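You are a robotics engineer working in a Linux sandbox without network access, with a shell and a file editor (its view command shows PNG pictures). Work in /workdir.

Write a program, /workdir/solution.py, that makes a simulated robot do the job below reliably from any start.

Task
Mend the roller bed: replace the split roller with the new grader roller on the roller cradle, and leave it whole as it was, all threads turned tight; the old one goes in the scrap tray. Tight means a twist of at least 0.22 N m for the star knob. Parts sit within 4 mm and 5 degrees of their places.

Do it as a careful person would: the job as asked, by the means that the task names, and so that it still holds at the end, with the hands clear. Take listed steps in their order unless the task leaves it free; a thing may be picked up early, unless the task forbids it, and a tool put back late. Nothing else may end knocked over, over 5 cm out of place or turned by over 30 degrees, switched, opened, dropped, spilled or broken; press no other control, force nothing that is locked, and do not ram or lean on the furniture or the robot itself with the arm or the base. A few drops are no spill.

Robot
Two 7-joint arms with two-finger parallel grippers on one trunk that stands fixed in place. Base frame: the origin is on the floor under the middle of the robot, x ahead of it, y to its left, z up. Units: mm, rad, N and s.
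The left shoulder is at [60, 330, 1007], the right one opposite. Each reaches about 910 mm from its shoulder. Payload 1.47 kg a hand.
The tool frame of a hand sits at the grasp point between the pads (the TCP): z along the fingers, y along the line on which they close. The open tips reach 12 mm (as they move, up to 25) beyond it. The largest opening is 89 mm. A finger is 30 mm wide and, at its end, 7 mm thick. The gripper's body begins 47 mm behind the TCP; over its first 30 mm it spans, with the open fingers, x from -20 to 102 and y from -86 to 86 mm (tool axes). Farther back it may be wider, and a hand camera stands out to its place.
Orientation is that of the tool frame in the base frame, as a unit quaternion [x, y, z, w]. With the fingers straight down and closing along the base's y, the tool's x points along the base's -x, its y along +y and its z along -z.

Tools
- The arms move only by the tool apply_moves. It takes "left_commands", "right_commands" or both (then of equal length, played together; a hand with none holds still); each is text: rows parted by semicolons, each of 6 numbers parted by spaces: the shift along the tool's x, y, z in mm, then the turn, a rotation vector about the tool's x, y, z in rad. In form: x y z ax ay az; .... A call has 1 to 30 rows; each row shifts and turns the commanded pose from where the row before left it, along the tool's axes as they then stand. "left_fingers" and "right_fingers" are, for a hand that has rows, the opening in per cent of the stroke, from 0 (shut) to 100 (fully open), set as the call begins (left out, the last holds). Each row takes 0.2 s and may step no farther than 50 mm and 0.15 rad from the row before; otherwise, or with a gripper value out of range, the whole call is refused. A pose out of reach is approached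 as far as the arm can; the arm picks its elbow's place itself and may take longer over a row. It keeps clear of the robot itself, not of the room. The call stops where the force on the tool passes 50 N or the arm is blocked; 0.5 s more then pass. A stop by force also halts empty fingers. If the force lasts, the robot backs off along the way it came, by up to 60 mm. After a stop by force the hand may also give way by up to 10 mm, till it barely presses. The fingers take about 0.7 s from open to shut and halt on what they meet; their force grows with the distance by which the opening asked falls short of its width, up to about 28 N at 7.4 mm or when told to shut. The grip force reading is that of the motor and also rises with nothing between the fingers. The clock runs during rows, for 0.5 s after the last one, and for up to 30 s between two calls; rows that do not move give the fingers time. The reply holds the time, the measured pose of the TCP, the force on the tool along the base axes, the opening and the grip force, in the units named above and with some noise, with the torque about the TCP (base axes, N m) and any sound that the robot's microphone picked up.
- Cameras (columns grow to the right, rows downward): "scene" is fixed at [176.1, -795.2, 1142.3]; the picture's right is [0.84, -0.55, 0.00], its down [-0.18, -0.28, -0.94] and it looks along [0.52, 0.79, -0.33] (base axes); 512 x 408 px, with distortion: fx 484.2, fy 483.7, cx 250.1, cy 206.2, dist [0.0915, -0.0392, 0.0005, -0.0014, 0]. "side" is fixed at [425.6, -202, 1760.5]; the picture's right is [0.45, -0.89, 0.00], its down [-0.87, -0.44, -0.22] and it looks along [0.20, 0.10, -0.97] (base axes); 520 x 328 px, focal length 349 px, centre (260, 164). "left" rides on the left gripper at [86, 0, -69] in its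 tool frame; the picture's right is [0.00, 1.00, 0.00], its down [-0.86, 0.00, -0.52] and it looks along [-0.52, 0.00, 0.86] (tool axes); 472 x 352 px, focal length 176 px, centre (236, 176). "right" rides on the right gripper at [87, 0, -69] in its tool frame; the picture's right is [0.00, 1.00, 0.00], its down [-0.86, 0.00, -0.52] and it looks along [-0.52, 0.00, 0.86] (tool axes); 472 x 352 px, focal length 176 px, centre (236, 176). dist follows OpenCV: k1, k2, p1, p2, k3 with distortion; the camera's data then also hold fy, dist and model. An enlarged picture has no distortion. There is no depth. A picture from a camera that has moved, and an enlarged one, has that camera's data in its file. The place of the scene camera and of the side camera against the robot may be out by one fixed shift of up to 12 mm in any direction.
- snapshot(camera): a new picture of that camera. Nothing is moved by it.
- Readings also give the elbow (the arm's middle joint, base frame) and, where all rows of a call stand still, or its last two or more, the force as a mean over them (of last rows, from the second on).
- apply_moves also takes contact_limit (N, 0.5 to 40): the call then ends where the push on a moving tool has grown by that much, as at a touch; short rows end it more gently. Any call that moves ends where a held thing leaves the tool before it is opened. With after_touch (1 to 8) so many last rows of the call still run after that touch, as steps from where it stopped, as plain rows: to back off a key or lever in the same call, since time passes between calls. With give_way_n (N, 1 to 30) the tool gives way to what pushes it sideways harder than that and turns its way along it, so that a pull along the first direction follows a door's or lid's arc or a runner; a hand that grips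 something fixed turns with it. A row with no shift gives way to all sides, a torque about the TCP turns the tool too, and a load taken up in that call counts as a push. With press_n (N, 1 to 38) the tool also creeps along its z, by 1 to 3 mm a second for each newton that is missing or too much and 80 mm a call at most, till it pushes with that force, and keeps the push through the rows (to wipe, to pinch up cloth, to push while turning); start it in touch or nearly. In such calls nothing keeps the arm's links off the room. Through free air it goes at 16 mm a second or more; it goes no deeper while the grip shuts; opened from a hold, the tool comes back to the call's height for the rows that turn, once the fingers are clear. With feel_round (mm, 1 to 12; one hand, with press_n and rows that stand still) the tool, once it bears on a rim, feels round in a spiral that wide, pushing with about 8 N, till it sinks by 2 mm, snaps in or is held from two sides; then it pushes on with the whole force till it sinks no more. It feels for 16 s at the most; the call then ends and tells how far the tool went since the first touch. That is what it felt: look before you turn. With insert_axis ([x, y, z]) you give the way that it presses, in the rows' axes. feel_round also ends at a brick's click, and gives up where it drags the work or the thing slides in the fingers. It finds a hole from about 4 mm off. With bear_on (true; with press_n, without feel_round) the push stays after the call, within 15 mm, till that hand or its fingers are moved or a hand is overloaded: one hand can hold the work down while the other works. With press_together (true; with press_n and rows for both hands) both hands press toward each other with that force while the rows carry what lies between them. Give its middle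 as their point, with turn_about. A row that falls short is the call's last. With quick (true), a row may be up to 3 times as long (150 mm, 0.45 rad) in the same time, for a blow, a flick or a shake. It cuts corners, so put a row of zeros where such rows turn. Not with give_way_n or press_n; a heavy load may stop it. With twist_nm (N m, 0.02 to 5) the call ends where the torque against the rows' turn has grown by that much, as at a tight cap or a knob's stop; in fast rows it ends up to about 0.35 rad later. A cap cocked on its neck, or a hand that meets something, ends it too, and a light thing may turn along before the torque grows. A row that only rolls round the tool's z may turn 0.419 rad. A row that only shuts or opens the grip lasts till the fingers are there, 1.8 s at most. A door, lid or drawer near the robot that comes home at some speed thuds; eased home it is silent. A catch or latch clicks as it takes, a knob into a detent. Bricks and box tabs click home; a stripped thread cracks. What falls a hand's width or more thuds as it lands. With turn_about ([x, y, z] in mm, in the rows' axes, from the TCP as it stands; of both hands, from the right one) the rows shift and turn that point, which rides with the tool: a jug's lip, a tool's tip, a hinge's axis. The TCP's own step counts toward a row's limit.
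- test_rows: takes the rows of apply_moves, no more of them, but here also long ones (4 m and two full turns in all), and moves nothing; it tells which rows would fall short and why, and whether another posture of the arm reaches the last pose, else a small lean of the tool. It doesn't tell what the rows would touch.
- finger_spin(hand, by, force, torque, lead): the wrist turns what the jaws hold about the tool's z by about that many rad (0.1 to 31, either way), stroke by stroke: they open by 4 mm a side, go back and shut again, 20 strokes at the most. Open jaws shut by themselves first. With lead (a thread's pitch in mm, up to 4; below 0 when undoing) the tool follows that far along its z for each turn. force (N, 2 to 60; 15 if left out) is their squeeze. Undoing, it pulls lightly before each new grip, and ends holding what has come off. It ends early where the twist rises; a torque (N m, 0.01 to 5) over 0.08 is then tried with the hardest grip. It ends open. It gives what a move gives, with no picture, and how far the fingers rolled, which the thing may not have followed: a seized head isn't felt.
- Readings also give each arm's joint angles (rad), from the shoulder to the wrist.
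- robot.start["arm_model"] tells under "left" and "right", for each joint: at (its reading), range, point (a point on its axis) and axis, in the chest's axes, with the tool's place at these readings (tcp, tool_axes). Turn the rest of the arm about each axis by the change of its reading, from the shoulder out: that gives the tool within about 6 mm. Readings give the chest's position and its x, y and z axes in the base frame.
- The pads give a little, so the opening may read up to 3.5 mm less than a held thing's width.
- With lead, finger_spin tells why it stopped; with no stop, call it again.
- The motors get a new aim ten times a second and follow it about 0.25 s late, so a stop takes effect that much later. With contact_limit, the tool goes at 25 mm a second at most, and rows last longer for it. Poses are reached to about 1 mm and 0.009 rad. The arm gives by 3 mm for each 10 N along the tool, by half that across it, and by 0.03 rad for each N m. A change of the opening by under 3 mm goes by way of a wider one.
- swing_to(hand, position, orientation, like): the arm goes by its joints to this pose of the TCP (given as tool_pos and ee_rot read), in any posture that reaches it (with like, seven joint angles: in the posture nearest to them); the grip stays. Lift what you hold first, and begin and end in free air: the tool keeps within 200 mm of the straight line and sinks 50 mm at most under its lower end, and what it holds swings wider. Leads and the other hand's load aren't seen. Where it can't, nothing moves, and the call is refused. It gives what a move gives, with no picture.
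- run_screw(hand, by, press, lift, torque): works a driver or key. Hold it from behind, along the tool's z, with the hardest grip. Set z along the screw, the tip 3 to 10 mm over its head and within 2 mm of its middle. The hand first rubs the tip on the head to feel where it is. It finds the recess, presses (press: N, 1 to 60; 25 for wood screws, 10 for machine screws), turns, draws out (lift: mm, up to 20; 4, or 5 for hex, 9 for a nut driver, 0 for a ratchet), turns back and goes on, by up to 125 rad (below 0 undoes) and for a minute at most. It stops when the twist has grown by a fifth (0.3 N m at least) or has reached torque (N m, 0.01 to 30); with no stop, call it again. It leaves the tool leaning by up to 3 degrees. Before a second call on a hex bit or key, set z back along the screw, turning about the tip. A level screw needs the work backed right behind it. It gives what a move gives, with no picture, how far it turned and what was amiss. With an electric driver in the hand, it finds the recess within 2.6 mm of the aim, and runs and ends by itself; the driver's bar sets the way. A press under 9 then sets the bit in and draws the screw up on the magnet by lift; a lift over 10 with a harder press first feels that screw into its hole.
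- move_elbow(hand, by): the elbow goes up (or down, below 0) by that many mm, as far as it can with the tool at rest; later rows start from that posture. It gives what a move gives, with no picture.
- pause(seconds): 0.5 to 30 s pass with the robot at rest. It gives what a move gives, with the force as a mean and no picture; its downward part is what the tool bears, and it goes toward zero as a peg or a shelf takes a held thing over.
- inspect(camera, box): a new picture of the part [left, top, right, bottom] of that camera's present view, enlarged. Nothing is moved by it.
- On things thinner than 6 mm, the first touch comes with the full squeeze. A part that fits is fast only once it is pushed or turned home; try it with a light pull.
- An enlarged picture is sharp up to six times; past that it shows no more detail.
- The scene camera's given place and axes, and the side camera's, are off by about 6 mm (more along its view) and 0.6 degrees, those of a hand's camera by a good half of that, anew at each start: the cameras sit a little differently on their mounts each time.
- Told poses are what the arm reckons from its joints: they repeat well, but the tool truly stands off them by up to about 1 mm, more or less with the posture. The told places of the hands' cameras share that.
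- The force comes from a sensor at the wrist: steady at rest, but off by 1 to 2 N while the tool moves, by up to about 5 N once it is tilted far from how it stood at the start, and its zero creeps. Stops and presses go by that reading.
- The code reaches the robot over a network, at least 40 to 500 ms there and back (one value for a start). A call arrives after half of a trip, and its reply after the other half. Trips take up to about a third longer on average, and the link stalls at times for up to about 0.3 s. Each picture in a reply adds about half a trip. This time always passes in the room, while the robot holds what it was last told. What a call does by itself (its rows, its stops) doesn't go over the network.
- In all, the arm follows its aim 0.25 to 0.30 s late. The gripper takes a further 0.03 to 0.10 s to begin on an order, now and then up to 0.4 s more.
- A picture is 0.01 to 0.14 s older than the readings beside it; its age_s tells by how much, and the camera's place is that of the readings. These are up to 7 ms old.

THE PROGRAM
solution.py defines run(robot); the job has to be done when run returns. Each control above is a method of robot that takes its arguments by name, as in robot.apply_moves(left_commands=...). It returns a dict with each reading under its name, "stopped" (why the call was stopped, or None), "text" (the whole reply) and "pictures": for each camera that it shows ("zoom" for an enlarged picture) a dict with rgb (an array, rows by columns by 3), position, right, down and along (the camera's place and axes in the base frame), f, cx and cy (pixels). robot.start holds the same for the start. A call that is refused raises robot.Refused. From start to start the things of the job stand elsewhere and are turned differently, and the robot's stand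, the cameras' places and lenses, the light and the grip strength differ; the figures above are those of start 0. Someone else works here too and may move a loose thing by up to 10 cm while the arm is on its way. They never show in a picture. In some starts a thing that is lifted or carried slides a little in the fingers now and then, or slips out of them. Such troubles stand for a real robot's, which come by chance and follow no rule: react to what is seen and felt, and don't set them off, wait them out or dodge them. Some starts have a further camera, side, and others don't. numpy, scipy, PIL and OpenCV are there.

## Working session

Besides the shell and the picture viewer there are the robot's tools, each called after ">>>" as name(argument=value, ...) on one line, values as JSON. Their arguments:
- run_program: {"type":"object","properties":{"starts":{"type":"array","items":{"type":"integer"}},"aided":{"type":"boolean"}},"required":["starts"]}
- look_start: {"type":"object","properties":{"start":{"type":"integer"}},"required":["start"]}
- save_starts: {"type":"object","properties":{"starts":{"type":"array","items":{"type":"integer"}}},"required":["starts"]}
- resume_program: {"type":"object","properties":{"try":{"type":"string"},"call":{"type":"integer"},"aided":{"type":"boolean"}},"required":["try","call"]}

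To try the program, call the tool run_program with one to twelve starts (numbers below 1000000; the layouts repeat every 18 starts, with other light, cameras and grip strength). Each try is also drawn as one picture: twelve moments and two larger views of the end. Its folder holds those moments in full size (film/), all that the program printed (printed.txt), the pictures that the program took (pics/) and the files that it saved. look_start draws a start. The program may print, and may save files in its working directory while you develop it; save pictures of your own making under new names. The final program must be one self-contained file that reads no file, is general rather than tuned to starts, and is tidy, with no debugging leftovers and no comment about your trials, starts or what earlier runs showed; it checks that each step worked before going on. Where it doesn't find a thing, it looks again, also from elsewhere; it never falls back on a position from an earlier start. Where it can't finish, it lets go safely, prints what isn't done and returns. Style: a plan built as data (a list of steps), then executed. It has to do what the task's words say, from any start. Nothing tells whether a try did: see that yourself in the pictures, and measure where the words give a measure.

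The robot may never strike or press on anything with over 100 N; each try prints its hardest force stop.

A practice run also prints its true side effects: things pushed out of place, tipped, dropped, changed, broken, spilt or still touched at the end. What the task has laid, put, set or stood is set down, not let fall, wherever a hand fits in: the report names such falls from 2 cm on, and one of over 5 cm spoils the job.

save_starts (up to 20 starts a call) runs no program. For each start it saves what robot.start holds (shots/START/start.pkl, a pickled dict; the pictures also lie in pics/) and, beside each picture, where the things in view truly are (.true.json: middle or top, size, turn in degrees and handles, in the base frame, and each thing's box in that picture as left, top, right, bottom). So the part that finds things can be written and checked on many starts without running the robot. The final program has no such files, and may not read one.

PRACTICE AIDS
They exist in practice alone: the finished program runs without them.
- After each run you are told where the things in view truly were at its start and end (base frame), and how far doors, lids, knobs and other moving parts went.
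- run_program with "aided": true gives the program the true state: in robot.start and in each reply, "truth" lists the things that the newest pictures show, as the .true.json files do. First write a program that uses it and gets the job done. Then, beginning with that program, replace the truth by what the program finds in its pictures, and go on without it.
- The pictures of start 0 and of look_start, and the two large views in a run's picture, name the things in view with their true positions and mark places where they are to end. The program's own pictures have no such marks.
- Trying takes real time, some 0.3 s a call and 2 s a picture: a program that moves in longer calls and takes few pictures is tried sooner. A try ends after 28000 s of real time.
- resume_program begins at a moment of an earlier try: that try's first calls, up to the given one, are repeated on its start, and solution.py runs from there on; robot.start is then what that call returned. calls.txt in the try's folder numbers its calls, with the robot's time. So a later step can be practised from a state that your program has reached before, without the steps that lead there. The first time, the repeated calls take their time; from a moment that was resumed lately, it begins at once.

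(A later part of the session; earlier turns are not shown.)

```bash
cd /workdir && ls && wc -l src/*.py && cat src/geo.py src/parts.py
```

```text
__pycache__
build_aided.sh
build_dev.sh
data.py
kin.py
lab.py
lib0.py
lib1.py
main.py
pics
runs
shots
sol_aided.py
solution.py
src
start0
t1.py
t2.py
view
vis0.py
   34 src/dev.py
  151 src/eyes.py
   52 src/eyes_truth.py
  180 src/geo.py
  638 src/job.py
  160 src/parts.py
  178 src/see.py
 1393 total
import math

import cv2
import numpy as np
from scipy.ndimage import map_coordinates
from scipy.optimize import least_squares
from scipy.spatial.transform import Rotation

DEG = math.pi / 180


class Setback(Exception):
    """One attempt went wrong; the step looks again and starts over."""


class NotDone(Exception):
    """A step cannot be finished."""


# ---------------------------------------------------------------- poses (4 x 4, mm and rad)

def shift(x=0.0, y=0.0, z=0.0):
    pose = np.eye(4)
    pose[:3, 3] = x, y, z
    return pose


def turn(x=0.0, y=0.0, z=0.0):
    pose = np.eye(4)
    pose[:3, :3] = Rotation.from_rotvec([x, y, z]).as_matrix()
    return pose


def apply(pose, points):
    return np.asarray(points, float) @ pose[:3, :3].T + pose[:3, 3]


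def inverse(pose):
    return np.linalg.inv(pose)


def wrap(angle):
    return (angle + math.pi) % (2 * math.pi) - math.pi


def heading(pose):
    return math.atan2(pose[1, 0], pose[0, 0])


def difference(a, b):
    """The shift and the rotation vector that lead from pose a to pose b, in a's axes."""
    step = inverse(a) @ b
    return np.r_[step[:3, 3], Rotation.from_matrix(step[:3, :3]).as_rotvec()]


def distance(a, b):
    return np.linalg.norm(a[:3, 3] - b[:3, 3])


def attitude(yaw=0.0, lean=0.0, roll=0.0):
    """Fingers down, the camera's side towards yaw and raised by lean."""
    return turn(z=yaw) @ turn(x=roll) @ turn(y=-lean) @ turn(x=math.pi)


def angles(pose):
    """Yaw, lean and roll of a tool pose."""
    yaw, roll, pitch = Rotation.from_matrix((pose @ turn(x=math.pi))[:3, :3]).as_euler('ZXY')
    return np.array([yaw, -pitch, roll])


def about(point, pose):
    """The motion pose, carried out about a point."""
    return shift(*point) @ pose @ shift(*-np.asarray(point, float))


# ---------------------------------------------------------------- the arms

STROKE = 88.8           # the gripper's largest opening
WRIST = 246.8, 76.0     # the wrist's centre: behind the TCP, and beside the tool's axis
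REACH = 646.0           # from the shoulder to the wrist's centre, at the most


class Arm:
    """One arm with its gripper; every move is reckoned from the measured pose."""

    def __init__(self, robot, side):
        self.robot, self.side = robot, side
        self.sign = 1 if side == 'left' else -1
        self.shoulder = np.add(robot.start['chest position'], robot.start['arm_model'][side]['point'][0])
        self.error = np.zeros(3)        # what the told place of the tool lacks
        self.note(robot.start)

    def note(self, reply):
        def reading(name):
            return np.array(reply[f'{self.side}_{name}'], float)
        self.pose = shift(*(reading('tool_pos') + self.error))
        self.pose[:3, :3] = Rotation.from_quat(reading('ee_rot')).as_matrix()
        self.force, self.moment = reading('force'), reading('moment')
        self.opening, self.joints = float(reading('opening')), reading('joint angles')
        return reply['stopped']

    def correct(self, error):
        self.error, self.pose = self.error + error, shift(*error) @ self.pose

    def bearing(self, pose):
        """The direction from the shoulder to a pose."""
        return math.atan2(pose[1, 3] - self.shoulder[1], pose[0, 3] - self.shoulder[0])

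    def spare(self, pose):
        """How much reach is left with the tool at this pose (below 0: out of reach)."""
        axis = pose[:3, 2]
        way = pose[:3, 3] - WRIST[0] * axis - self.shoulder
        along = way @ axis
        if abs(wrap(angles(pose)[0] - self.bearing(pose))) > 160 * DEG:
            return -1.0
        return REACH - math.hypot(along, np.linalg.norm(way - along * axis) - WRIST[1])

    def within_reach(self, pose):
        """The pose, drawn in towards the shoulder if it lies beyond the reach."""
        bearing, excess = self.bearing(pose), max(0.0, -self.spare(pose))
        return shift(-excess * math.cos(bearing), -excess * math.sin(bearing)) @ pose

    def follow(self, poses=(), opening=None, wait=0, **options):
        """Run the tool through poses and let it settle; gives why it was stopped, or None."""
        path = [self.pose] * (1 + wait) + list(poses)
        rows = [' '.join(f'{v:.5f}' for v in difference(a, b)) for a, b in zip(path, path[1:] + path[-1:])]
        if opening is not None:
            options[f'{self.side}_fingers'] = float(np.clip(100 * opening / STROKE, 0, 100))
        for first in range(0, len(rows), 30):
            options[f'{self.side}_commands'] = ';'.join(rows[first:first + 30])
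            stopped = self.note(self.robot.apply_moves(**options))
            if stopped:
                return stopped
        return None

    def line(self, start, goal, step=45.0):
        """Poses from start to goal; the wrist turns the way that keeps it off its end stops."""
        first, last = angles(start), angles(goal)
        now = self.bearing(self.pose) + self.sign * self.joints[6]
        first[0] = now + wrap(first[0] - now)
        last[0] = self.bearing(goal) + wrap(last[0] - self.bearing(goal))
        count = math.ceil(max(distance(start, goal) / step, np.linalg.norm(last - first) / 0.13, 1))
        return [shift(*(start + (goal - start) * t)[:3, 3]) @ attitude(*(first + (last - first) * t))
                for t in np.arange(1, count + 1) / count]

    def move(self, goal, step=45.0, **options):
        return self.follow(self.line(self.pose, goal, step), **options)

    def nudge(self, x=0.0, y=0.0, z=0.0, step=45.0, **options):
        return self.move(shift(x, y, z) @ self.pose, step, **options)

    def off(self, goal):
        """How far the tool is from a pose, a turn counting at 100 mm from its axis."""
        error = difference(self.pose, goal)
        return max(np.linalg.norm(error[:3]), 100 * np.linalg.norm(error[3:]))

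    def settle(self, goal):
        """Take out what error is left at a pose in free air."""
        for _ in range(3):
            if self.off(goal) < 0.7:
                break
            self.move(goal)
        if self.off(goal) > 3:
            raise Setback(f'the {self.side} hand fell {self.off(goal):.0f} mm short')

    def swivel(self, centre, angle, rise=0.0, step=0.14, **options):
        """Turn the hand about the upright line through centre."""
        count = math.ceil(abs(angle) / step)
        return self.follow([shift(z=rise * t) @ about(centre, turn(z=angle * t)) @ self.pose
                            for t in np.arange(1, count + 1) / count], **options)

    def swing(self, goal):
        """Go through free air to a pose, ending with the elbow up."""
        bearing = self.bearing(goal)
        like = [-self.sign * bearing, 0.4, 0.0, 1.6, 0.0, 1.3, self.sign * wrap(angles(goal)[0] - bearing)]
        try:
            self.note(self.robot.swing_to(hand=self.side, position=goal[:3, 3].tolist(), like=like,
                                          orientation=Rotation.from_matrix(goal[:3, :3]).as_quat().tolist()))
        except self.robot.Refused:
            self.move(goal)


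# ---------------------------------------------------------------- shapes: lists of (colour, convex pieces)

WALL = 78.0                             # the bed's walls, either side of its middle
SLOTS = (-90.0, -30.0, 30.0, 90.0)      # the rollers' places along the walls
PITCH = 1.25                            # of the studs
THREAD = 7.5                            # how far a knob rises before it comes off


def block(x, y, z):
    """The corners of a box, given as its extents along x, y and z."""
    return np.array([(a, b, c) for a in x for b in y for c in z], float)


def drum(*rings, x=0.0, y=0.0):
    """An upright round piece, given as rings of (radius, z)."""
    angle = np.linspace(0, 2 * math.pi, 32, endpoint=False)
    return np.vstack([np.c_[x + r * np.cos(angle), y + r * np.sin(angle), 0 * angle + z] for r, z in rings])


def placed(pose, shape):
    return [(colour, [apply(pose, piece) for piece in pieces]) for colour, pieces in shape]


def merged(shape):
    """The shape with all pieces of one colour in one group."""
    groups = {}
    for colour, pieces in shape:
        groups.setdefault(colour, []).extend(pieces)
    return list(groups.items())


def roller_shape(colour):
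    half = [(14.5, 10), (15.9, 20), (18.3, 30), (21.0, 38), (23.4, 46), (25.3, 52), (25.4, 54.5), (24.2, 57.8)]
    rings = [(r, -s) for r, s in half[::-1]] + [(14.1, 0)] + half
    return placed(turn(y=math.pi / 2), [(colour, [drum(*pair) for pair in zip(rings, rings[1:])])])


def knob_shape():
    def bevelled(radius, **middle):
        return drum((radius - 1.5, -1.3), (radius, 0.7), (radius, 10.5), (radius - 1.5, 12.5), **middle)
    lobes = [bevelled(5.8, x=12 * math.cos(a), y=12 * math.sin(a)) for a in np.arange(7) * 2 * math.pi / 7]
    return [('dark', lobes + [bevelled(15.75), drum((10.3, -12.5), (10.3, 0))])]


def hand_shape(opening):
    """What hides the view: the fingers with their links, and the gripper's body."""
    half, tip = opening / 2, 25 - 13 * (opening / STROKE) ** 3
    pieces = [block((-40, 24), (-45, 45), (-80, -46))]
    for side in (-1, 1):
        pieces.append(block((-16, 16), (side * (half - 0.5), side * (half + 12)), (-40, tip)))
        pieces.append(np.vstack([block((-16, 17), (side * (half + 5), side * (half + 17)), (tip - 39,)),
                                 block((-16, 17), (side * (half + 5), side * 75), (-56,))]))
    return [('dark', pieces)]


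OPEN_FINGERS = [('dark', [block((-x, x), (side * 44.4, side * y), (-30, tip))
                          for side in (-1, 1) for x, y, tip in ((14.6, 52, 10.5), (12, 55.4, -5.7))])]
BED_FRAME = [('red', [block((-90, 90), (-144, 144), (0, 6))]
              + [block((x - 8, x + 8), (-122, 122), (6, 50)) for x in (-WALL, WALL)])]


# ---------------------------------------------------------------- the parts

TIP = 23.5      # how far the nearly shut fingers reach beyond the TCP


def box_points(half):
    """Points all over a box."""
    axes = [np.linspace(-h, h, 2 + int(h // 12)) for h in half]
    return np.stack(np.meshgrid(*axes), -1).reshape(-1, 3)


def hand_points(opening):
    """Points on the outside of the gripper and its camera, in the tool frame."""
    half = opening / 2
    rings = [(15, half, TIP), (15, half + 8, TIP), (15, half + 11, 5), (15, half + 11, -10), (15, half + 16, -20),
             (18, half + 30, -35), (20, half + 42, -47), (30, 70, -62), (40, 75, -80), (45, 75, -140)]
    points = [(a * x, b * y, z) for x, y, z in rings for a in (-1, -0.5, 0, 0.5, 1) for b in (-1, 1)]
    points += [(x, y, z) for x, z in ((-20, -47), (-40, -80), (40, -80)) for y in (-35, 0, 35)]
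    points += [(x, y, z) for x in (65, 102) for y in (-22, 22) for z in (-47, -95)]
    return np.array(points, float)


class Part:
    """A loose thing. Its frame lies in its middle, with x along its length and z up."""
    half = ()           # half its size
    shape = ()
    period = math.pi    # the turn after which it looks the same
    spins = (0.0,)      # the turns from which a fit of its shape begins
    levels = ()         # the heights above the table at which its middle may lie
    play = ()           # the spread of its pose between the shut fingers
    width = 0.0         # between the shut fingers
    gap = 0.0           # the opening with which the fingers go round it
    lift = 0.0          # how far it goes straight up to come clear of its seat
    leans = ()          # of the hand that may hold it
    aim = 0.0           # the height on it at which the fingers point

    def __init__(self, name, seat=None, seated=False):
        self.name, self.seat, self.seated = name, seat, seated
        self.pose = seat if seated else None
        self.spot = None        # where it lies while it is off
        self.misses = 0         # grips on it that went wrong

    def hull(self):
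        """What it hides in a picture."""
        return self.shape

    def grip(self, lean):
        """The tool's pose on it, with the fingers as deep as its support allows."""
        depth = (self.aim + self.half[2] - 4 - 15 * math.sin(lean)) / math.cos(lean)
        return shift(z=self.aim) @ attitude(0, lean) @ shift(z=depth - TIP)

    def stances(self):
        """The turns of the part that make no difference to its place, each with a cost."""
        return [(0.0, turn(z=yaw)) for yaw in (0, math.pi)]


class Knob(Part):
    half, width, gap, lift, leans, aim = (18.0, 18.0, 12.5), 35.6, 46.0, 20.0, (0, 15, 20, 25, 30, 35), 6.0
    shape, period, spins, levels = knob_shape(), 2 * math.pi / 7, (0.0, 0.3, 0.6), (12.5, 45.0, 82.5)
    play = (5, 0.5, 5, 0.01, 0.05, 0.5)

    def stances(self):
        return [(0.0, turn(z=yaw * DEG)) for yaw in range(0, 360, 20)]


class Bar(Part):
    half, width, gap, lift, leans = (125.0, 8.0, 10.0), 16.0, 22.5, 35.0, (0, 30, 35, 40)
    shape = [('silver', [block((-124.8, 124.8), (-7.8, 7.8), (10,))]),
             ('hole', [drum((radius, 10), x=x) for x, radius in ((-114, 3.45), (0, 4.5), (114, 3.45))])]
    levels, play = (10.0, 35.0, 60.0, 80.0), (3, 0.5, 3, 0.003, 0.008, 0.005)

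    def hull(self):
        return [('silver', [block(*((-half, half) for half in self.half))])]

    def grip(self, lean):
        """Leaning fingers keep their lowest edge in the middle, between the rollers' ends."""
        return shift(z=-6) @ attitude(0, lean) @ shift(15, 0, -TIP) if lean else super().grip(lean)

    def stances(self):
        """The pins leave the bar play enough to come off and go on slightly rolled."""
        rolls = (0, -1.5, 1.5, -3, 3, -4, 4, -5, 5, -6, 6)
        return [(12 * abs(roll), turn(z=yaw) @ about((0, 0, -10), turn(x=roll * DEG)))
                for roll in rolls for yaw in (0, math.pi)]


class Roller(Part):
    half, width, gap, lift, leans = (88.0, 25.0, 25.0), 29.4, 42.0, 25.0, (0, 10, 15, 20, 25, 30, 35, 40)
    shape, levels, play = roller_shape('blue'), (25.0, 45.0, 75.0), (3, 0.5, 3, 0.003, 0.03, 0.005)


class SplitRoller(Roller):
    shape = roller_shape('grey')


class Tray(Part):
    half, levels = (110.0, 55.0, 20.0), (20.0,)
    shape = [('yellow', [np.vstack([drum((10, -20), (10, 20), x=x, y=y) for x in (-100, 100) for y in (-45, 45)])])]
```

```bash
cd /workdir && cat src/see.py src/eyes.py
```

```text
# ---------------------------------------------------------------- pictures

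TABLE_COLOUR = np.array([215.0, 192.0, 155.0])      # pictures are balanced to make the table look like this


def ramp(value, low, high):
    return np.clip((value - low) / (high - low), 0, 1)


def likeness(rgb, colour):
    """How much pixels look like a colour, from 0 to 1."""
    red, green, blue = np.moveaxis(rgb, -1, 0) + 6
    warm, rosy, light = (red - blue) / (red + blue), (red - green) / (red + green), (red + green + blue) / 580
    neutral = ramp(warm, 0.14, 0.04) * ramp(warm, -0.25, -0.15) * ramp(rosy, -0.12, -0.07)
    return {
        'blue': lambda: ramp(warm, -0.12, -0.35),
        'red': lambda: ramp(rosy, 0.09, 0.2) * ramp(blue / green, 0.7, 0.85),
        'yellow': lambda: ramp(warm, 0.26, 0.42) * ramp(rosy, -0.02, 0.04) * ramp(blue / green, 0.7, 0.58),
        'table': lambda: ramp(abs(warm - 0.17), 0.12, 0.08) * ramp(abs(rosy - 0.055), 0.06, 0.04) * ramp(light, 0.4, 0.6),
        'silver': lambda: neutral * ramp(light, 0.2, 0.8),
        'hole': lambda: 1 - neutral * ramp(light, 0.2, 0.8),
        'grey': lambda: neutral * ramp(light, 0.15, 0.3) * ramp(light, 1.05, 0.85),
        'dark': lambda: ramp(light, 0.9, 0.35) * ramp(abs(warm), 0.35, 0.2) * ramp(abs(rosy), 0.2, 0.1),
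    }[colour]()


def paint(size, hulls):
    """A mask of the convex hulls of some sets of pixels."""
    mask = np.zeros(size, np.uint8)
    for pixels in hulls:
        cv2.fillConvexPoly(mask, cv2.convexHull(np.round(16 * pixels).astype(np.int32)), 1, shift=4)
    return mask


def sample(image, pixels):
    return cv2.remap(image, pixels.astype(np.float32), None, cv2.INTER_LINEAR)


class View:
    """A picture from a hand's camera."""

    def __init__(self, picture, arm, gain, mount):
        self.side, self.tool, self.camera = arm.side, arm.pose, arm.pose @ mount
        self.rgb = (picture['rgb'] * gain).astype(np.float32)
        self.f, self.centre = picture['f'], np.array([picture['cx'], picture['cy']]) - 0.5
        self.hand = placed(arm.pose, hand_shape(arm.opening))

    def project(self, points):
        """The pixels of points that are given in the camera's frame."""
        return self.centre + self.f * points[..., :2] / np.maximum(points[..., 2:], 5.0)

    def clear(self, hidden=()):
        """The pixels in which neither the hand nor a further shape is in the way."""
        shape = placed(inverse(self.camera), self.hand + list(hidden))
        return 1 - paint(self.rgb.shape[:2], [self.project(piece) for _, pieces in shape for piece in pieces])

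    def plan(self, colour, points, clear):
        """Whether the picture shows a colour at some points: from -0.5 to 0.5, and 0 where it cannot tell."""
        pixels = self.project(apply(inverse(self.camera), points))
        return (likeness(sample(self.rgb, pixels), colour) - 0.5) * sample(clear, pixels)

    def outline(self, pieces):
        """Points along the outline of convex pieces, with the outward normals in the picture."""
        corners, points, normals = [self.project(piece) for piece in pieces], [], []
        for piece, pixels in zip(pieces, corners):
            start = cv2.convexHull(pixels.astype(np.float32), returnPoints=False)[:, 0]
            end = np.roll(start, -1)
            side = pixels[end] - pixels[start]
            length = np.linalg.norm(side, axis=1) + 1e-9
            walk = np.interp(np.arange(0, length.sum() - 1e-6, 2.5), np.r_[0, np.cumsum(length)], np.arange(len(start) + 1))
            index, share = walk.astype(int), walk[:, None] % 1
            first, last = piece[start[index]], piece[end[index]]
            share = share * first[:, 2:] / (share * first[:, 2:] + (1 - share) * last[:, 2:])
            points.append(first + share * (last - first))
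            normals.append(side[index, ::-1] * (1, -1) / length[index, None])
        points, normals = np.vstack(points), np.vstack(normals)
        pixels = self.project(points)
        keep = np.all((pixels > 0) & (pixels < self.rgb.shape[1::-1]), axis=1)
        if keep.any():
            keep[keep] = sample(paint(self.rgb.shape[:2], corners), (pixels + 1.6 * normals)[None, keep])[0] == 0
        return points[keep], normals[keep]

    def edges(self, colour, pieces, pose, reach, clear):
        """For each visible point of an outline (pose: in the camera's frame), the colour's edge nearby.

        Gives rows of: the point, its normal, the edge's pixel and how sure the edge is."""
        points, normals = self.outline([apply(pose, piece) for piece in pieces])
        if not len(points):
            return np.zeros((0, 8))
        offsets = np.arange(-reach - 2.5, reach + 2.6, 0.5)
        pixels, middle = self.project(points), len(offsets) // 2
        lines = pixels[:, None] + offsets[:, None] * normals[:, None]
        rgb, free = sample(self.rgb, lines), sample(clear, lines)
        like, slope = likeness(rgb, colour), np.linalg.norm(rgb[:, 2:] - rgb[:, :-2], axis=-1)
        before, here, after = slope[:, 3:-5], slope[:, 4:-4], slope[:, 5:-3]
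        sure = ramp(like[:, 1:-9] - like[:, 9:-1], 0, 0.6) * ramp(here, 3, 15) * free[:, :-10] * free[:, 10:]
        sure *= (here >= before) & (here > after)
        best = np.arange(len(points)), np.argmax(sure * np.sqrt(here) / (1 + (offsets[5:-5] / reach) ** 2), axis=1)
        peak = 0.25 * (before - after)[best] / np.minimum((before + after - 2 * here)[best], -1e-6)
        found = pixels + (offsets[5:-5][best[1]] + np.clip(peak, -0.25, 0.25))[:, None] * normals
        rows = np.c_[apply(inverse(pose), points), normals, found, sure[best]]
        return rows[free[:, middle - 5] & free[:, middle + 5] > 0]

    def misfit(self, edges, pose):
        """How many pixels an outline at this pose lies off its edges."""
        return np.sum((self.project(apply(pose, edges[:, :3])) - edges[:, 5:7]) * edges[:, 3:5], axis=1)

    def support(self, shape, pose, clear):
        """The share of a shape's outline that the picture bears out; a glimpse counts for little."""
        shares, pose = [], inverse(self.camera) @ pose
        for colour, pieces in shape:
            edges = self.edges(colour, pieces, pose, 2.5, clear)
            agreed = edges[:, 7] * np.exp(-(self.misfit(edges, pose) / 1.3) ** 2)
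            shares.append(agreed.sum() / (len(edges) + (3 if colour == 'hole' else 12)))
        return float(np.prod(shares) ** (1 / len(shares)))


def small(step):
    """A pose from a shift and a rotation vector."""
    return shift(*step[:3]) @ turn(*step[3:])


def adjust(targets, place, spread, reaches):
    """The step that lays outlines on the pictures' edges, each number kept near 0 according to its spread.

    The targets are (view, shape, clear); place(step) gives their poses in their cameras' frames."""
    spread = np.asarray(spread, float)
    x = np.zeros(len(spread))
    for reach in reaches:
        groups = [[view.edges(*group, pose, reach, clear) for group in shape]
                  for (view, shape, clear), pose in zip(targets, place(x * spread))]
        edges = [np.vstack(rows) for rows in groups]
        sure = np.concatenate([part[:, 7] / math.sqrt(1 + len(part) / 10) for rows in groups for part in rows])

        def misfit(x):
            return np.concatenate([target[0].misfit(rows, pose)
                                   for target, rows, pose in zip(targets, edges, place(x * spread))])
        slopes = np.column_stack([(misfit(x + 0.01 * unit) - misfit(x)) / 0.01 for unit in np.eye(len(x))])
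        base = misfit(x) - slopes @ x
        for scale in np.geomspace(reach, reach / 4, 8):
            weighted = 4 * slopes.T * sure / (1 + ((base + slopes @ x) / scale) ** 2) ** 2
            x = np.linalg.solve(weighted @ slopes + np.eye(len(x)), -weighted @ base)
    return x * spread


def refine(view, shape, pose, spread, clear, reaches=(8, 5, 2.5, 2.5)):
    """A pose fitted to a picture, and how well the picture bears it out: (support, pose)."""
    seen = inverse(view.camera) @ pose
    pose = pose @ small(adjust([(view, shape, clear)], lambda step: [seen @ small(step)], spread, reaches))
    return view.support(shape, pose, clear), pose


def ground(cell):
    """A grid over the floor in front of the robot."""
    return np.stack(np.meshgrid(np.arange(300, 1100, cell), np.arange(-800, 800, cell), 0.0, indexing='ij'), -1)[:, :, 0]


def candidates(sights, shape, height, yaws, cell=2.5, count=3, region=True):
    """Where the (view, clear) pairs show a shape's colours as from above: [(score, pose)], best first."""
    grid, shape = ground(cell), merged(shape)
    plans = [sum(view.plan(colour, grid + (0, 0, height + np.vstack(pieces)[:, 2].mean()), clear) for view, clear in sights)
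             for colour, pieces in shape]
    radius = int(max(np.linalg.norm(np.vstack(pieces)[:, :2], axis=1).max() for _, pieces in shape) / cell) + 5
    scores = np.zeros((len(yaws), *grid.shape[:2]), np.float32)
    for score, yaw in zip(scores, yaws):
        for plan, (_, pieces) in zip(plans, placed(turn(z=yaw), shape)):
            inside = paint((2 * radius + 1,) * 2, [radius + piece[:, 1::-1] / cell for piece in pieces])
            border = cv2.dilate(inside, np.ones((5, 5), np.uint8)) - inside
            score += cv2.filter2D(plan.astype(np.float32), -1, inside / inside.sum() - border / border.sum())
    best, found = scores.max(axis=0) * region, []
    for _ in range(count):
        row, column = np.unravel_index(np.argmax(best), best.shape)
        pose = shift(*grid[row, column, :2], height) @ turn(z=yaws[np.argmax(scores[:, row, column])])
        found.append((float(best[row, column]), pose))
        cv2.circle(best, (int(column), int(row)), int(14 / cell), -1, -1)
    return found


# ---------------------------------------------------------------- seeing

class Eyes:
    """Finds the bed and the parts in the pictures of the hands' cameras."""

    def __init__(self, robot, bench):
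        self.robot, self.bench = robot, bench
        self.gains, self.mounts = {}, {}

    def look(self, arm):
        arm.note(self.robot.pause(seconds=0.5))
        picture = self.robot.snapshot(camera=arm.side)['pictures'][arm.side]
        if arm.side not in self.mounts:
            told = shift(*picture['position'])
            told[:3, :3] = Rotation.from_matrix(np.c_[picture['right'], picture['down'], picture['along']]).as_matrix()
            self.mounts[arm.side] = inverse(arm.pose) @ told
        if arm.side not in self.gains:
            table = picture['rgb'][likeness(picture['rgb'].astype(float), 'table') > 0.5]
            if len(table) > 5000:
                self.gains[arm.side] = TABLE_COLOUR / np.median(table, axis=0)
        return View(picture, arm, self.gains.get(arm.side, 1.0), self.mounts[arm.side])

    def enlarge(self, arm, view, pose):
        """An enlarged picture of the surroundings of a pose."""
        point, size = apply(inverse(view.camera), pose[:3, 3]), np.array(view.rgb.shape[1::-1])
        half = size * min(0.5, 45 * view.f / point[2] / size[0])
        middle = np.clip(view.project(point), half, size - half)
        reply = self.robot.inspect(camera=arm.side, box=[int(value) for value in (*(middle - half), *(middle + half))])
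        return View(reply['pictures']['zoom'], arm, self.gains.get(arm.side, 1.0), self.mounts[arm.side])

    # ---- the bed and the table

    @staticmethod
    def whole_bed(slot):
        """The shape of the assembled bed, with the split roller in a slot."""
        shape = []
        for v in SLOTS:
            shape += placed(shift(0, v, 45), SplitRoller.shape if v == slot else Roller.shape)
        for u in (-WALL, WALL):
            shape += placed(shift(u, 0, 60) @ turn(z=math.pi / 2), Bar.shape[:1])
            shape += placed(shift(u, 0, 82.5), [('dark', [drum((17, 0), (17, 12.5))])])
        return merged(shape)

    def find_bed(self, views):
        """Find the bed roughly, at whatever height the table has; tells whether it is there."""
        sights, found = [(view, view.clear()) for view in views], []
        for height in range(650, 851, 25):
            for slot in SLOTS[:2]:
                score, pose = candidates(sights, self.whole_bed(slot), height, np.arange(0, 360, 15) * DEG, 6, 1)[0]
                found.append((score, slot, pose))
        _, slot, pose = max(found, key=lambda entry: entry[0])
        if abs(heading(pose)) > math.pi / 2:
            slot, pose = -slot, pose @ turn(z=math.pi)
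        shape = self.whole_bed(slot) + BED_FRAME
        pose = pose @ small(adjust([(view, shape, clear) for view, clear in sights],
                                   lambda step: [inverse(view.camera) @ pose @ small(step) for view in views],
                                   (15, 15, 20, 0, 0, 0.2), (10, 7, 5, 4)))
        self.bench.bed, self.bench.slot = pose, slot
        rollers = self.bench.sound_rollers(np.eye(4))
        return any(refine(view, rollers, pose, (8, 8, 8, 0, 0, 0.02), clear)[0] > 0.5 for view, clear in sights)

    def calibrate(self, views):
        """Fit the bed's place and the cameras' mounts to views of the bed and of the open fingers."""
        bench, sides = self.bench, sorted(self.mounts)
        shape = [group for group in self.whole_bed(bench.slot) if group[0] in ('blue', 'silver')] + BED_FRAME
        targets = [target for view in views for target in
                   ((view, shape, view.clear()), (view, OPEN_FINGERS, np.ones(view.rgb.shape[:2], np.uint8)))]

        def unpack(step):
            return bench.bed @ small(step[:6]), {side: self.mounts[side] @ small(step[6 * k:6 * k + 6])
                                                 for k, side in enumerate(sides, 1)}

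        def place(step):
            bed, mounts = unpack(step)
            return [pose for view in views for pose in (inverse(view.tool @ mounts[view.side]) @ bed, inverse(mounts[view.side]))]
        spread = (10, 10, 10, 0, 0, 0.05) + (4, 4, 6, 0.006, 0.006, 0.006) * len(sides)
        bench.bed, self.mounts = unpack(adjust(targets, place, spread, (20, 12, 8, 5, 2.5, 2.5)))
        for view in views:
            view.camera = view.tool @ self.mounts[view.side]
        rollers = bench.sound_rollers(np.eye(4))
        return all(np.median([view.support(rollers, bench.bed, view.clear()) for view in views if view.side == side]) > 0.5
                   for side in sides)

    def find_table(self, views):
        """Find the outline of the table top, and how far behind the bed the leaflet stands."""
        bench = self.bench
        grid = ground(5) + (0, 0, bench.bed[2, 3])

        def patches(colour):
            mask = np.any([view.plan(colour, grid, view.clear()) > 0.1 for view in views], axis=0)
            mask = cv2.morphologyEx(mask.astype(np.uint8), cv2.MORPH_OPEN, np.ones((5, 5), np.uint8))
            count, labels = cv2.connectedComponents(mask)
            return [grid[labels == label] for label in range(1, count)]
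        bench.table = cv2.convexHull(max(patches('table'), key=len)[:, :2].astype(np.float32))
        behind = [apply(inverse(bench.bed), patch)[:, 0].min() for patch in patches('silver') if len(patch) > 150]
        bench.back = min([u for u in behind if u > 110] + [300.0])

    def register(self, arm, view, held):
        """Take out the error of the arm's own reckoning, from where its camera sees the bed's rollers."""
        bench = self.bench
        hidden = [group for part in bench.parts.values() if part is held or part.seated and not isinstance(part, Roller)
                  for group in placed(part.pose, part.hull())]
        support, bed = refine(view, bench.sound_rollers(np.eye(4)), bench.bed, (2, 2, 2, 0, 0, 0.001), view.clear(hidden), (6, 4, 2.5))
        error = bench.bed[:3, 3] - bed[:3, 3]
        SPY.say('register', support, error, arm.error)
        if support > 0.3 and np.linalg.norm(arm.error + error) < 6:
            arm.correct(error)

    # ---- the parts

    def find(self, view, part, held=None):
        """Look for a part in a picture and note where it lies; tells whether it is there."""
        bench = self.bench
        hidden = bench.sound_rollers(bench.bed) if isinstance(part, Roller) else []
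        for other in bench.parts.values():
            if other is not part and other.pose is not None and (other is held or type(other) is type(part)):
                hidden += placed(other.pose, other.hull())
        clear = view.clear(hidden)

        def best_of(guesses):
            fits = [refine(view, part.shape, guess @ turn(z=yaw), (12, 12, 2, 0.01, 0.02, 0.3), clear)
                    for guess in guesses for yaw in part.spins]
            return max(fits, key=lambda fit: fit[0], default=(0, None))
        support, pose = best_of([] if part.pose is None else [shift(*part.pose[:3, 3]) @ turn(z=heading(part.pose))])
        if support < 0.6:
            yaws = np.arange(0, part.period, 6 * DEG if part.period > 1 else 1)
            guesses = [guess for level in part.levels for score, guess in
                       candidates([(view, clear)], part.shape, bench.bed[2, 3] + level, yaws)
                       if score > 0.2 and bench.inside_table(guess[:3, 3]) > -10]
            support, pose = max((support, pose), best_of(guesses), key=lambda fit: fit[0])
        SPY.say('find', part.name, support, *(() if pose is None else (pose[:3, 3], heading(pose) / DEG)))
        if support < 0.42:
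            return False
        bench.note(part, pose)
        return True

    def grip_on(self, arm, view, part, grip):
        """How the fingers now hold a part that they took with this grip; None if it is not seen there."""
        expected = view.tool @ inverse(grip)
        if isinstance(part, Knob):
            view = self.enlarge(arm, view, expected)
        scale, clear = view.f / 176, view.clear()
        support, pose = max((refine(view, part.shape, shift(z=-drop) @ expected @ turn(z=yaw), part.play, clear,
                                    (8 * scale, 5 * scale, 2.5 * scale, 2.5))
                             for drop in (0, 4, 8) for yaw in part.spins), key=lambda fit: fit[0])
        slide = inverse(expected) @ pose
        pitch = math.atan2(slide[0, 2], slide[2, 2])
        SPY.say('in hand', part.name, support, slide[:3, 3], pitch / DEG)
        return inverse(shift(slide[0, 3], 0, slide[2, 3]) @ turn(y=pitch)) @ grip if support > 0.3 else None
```

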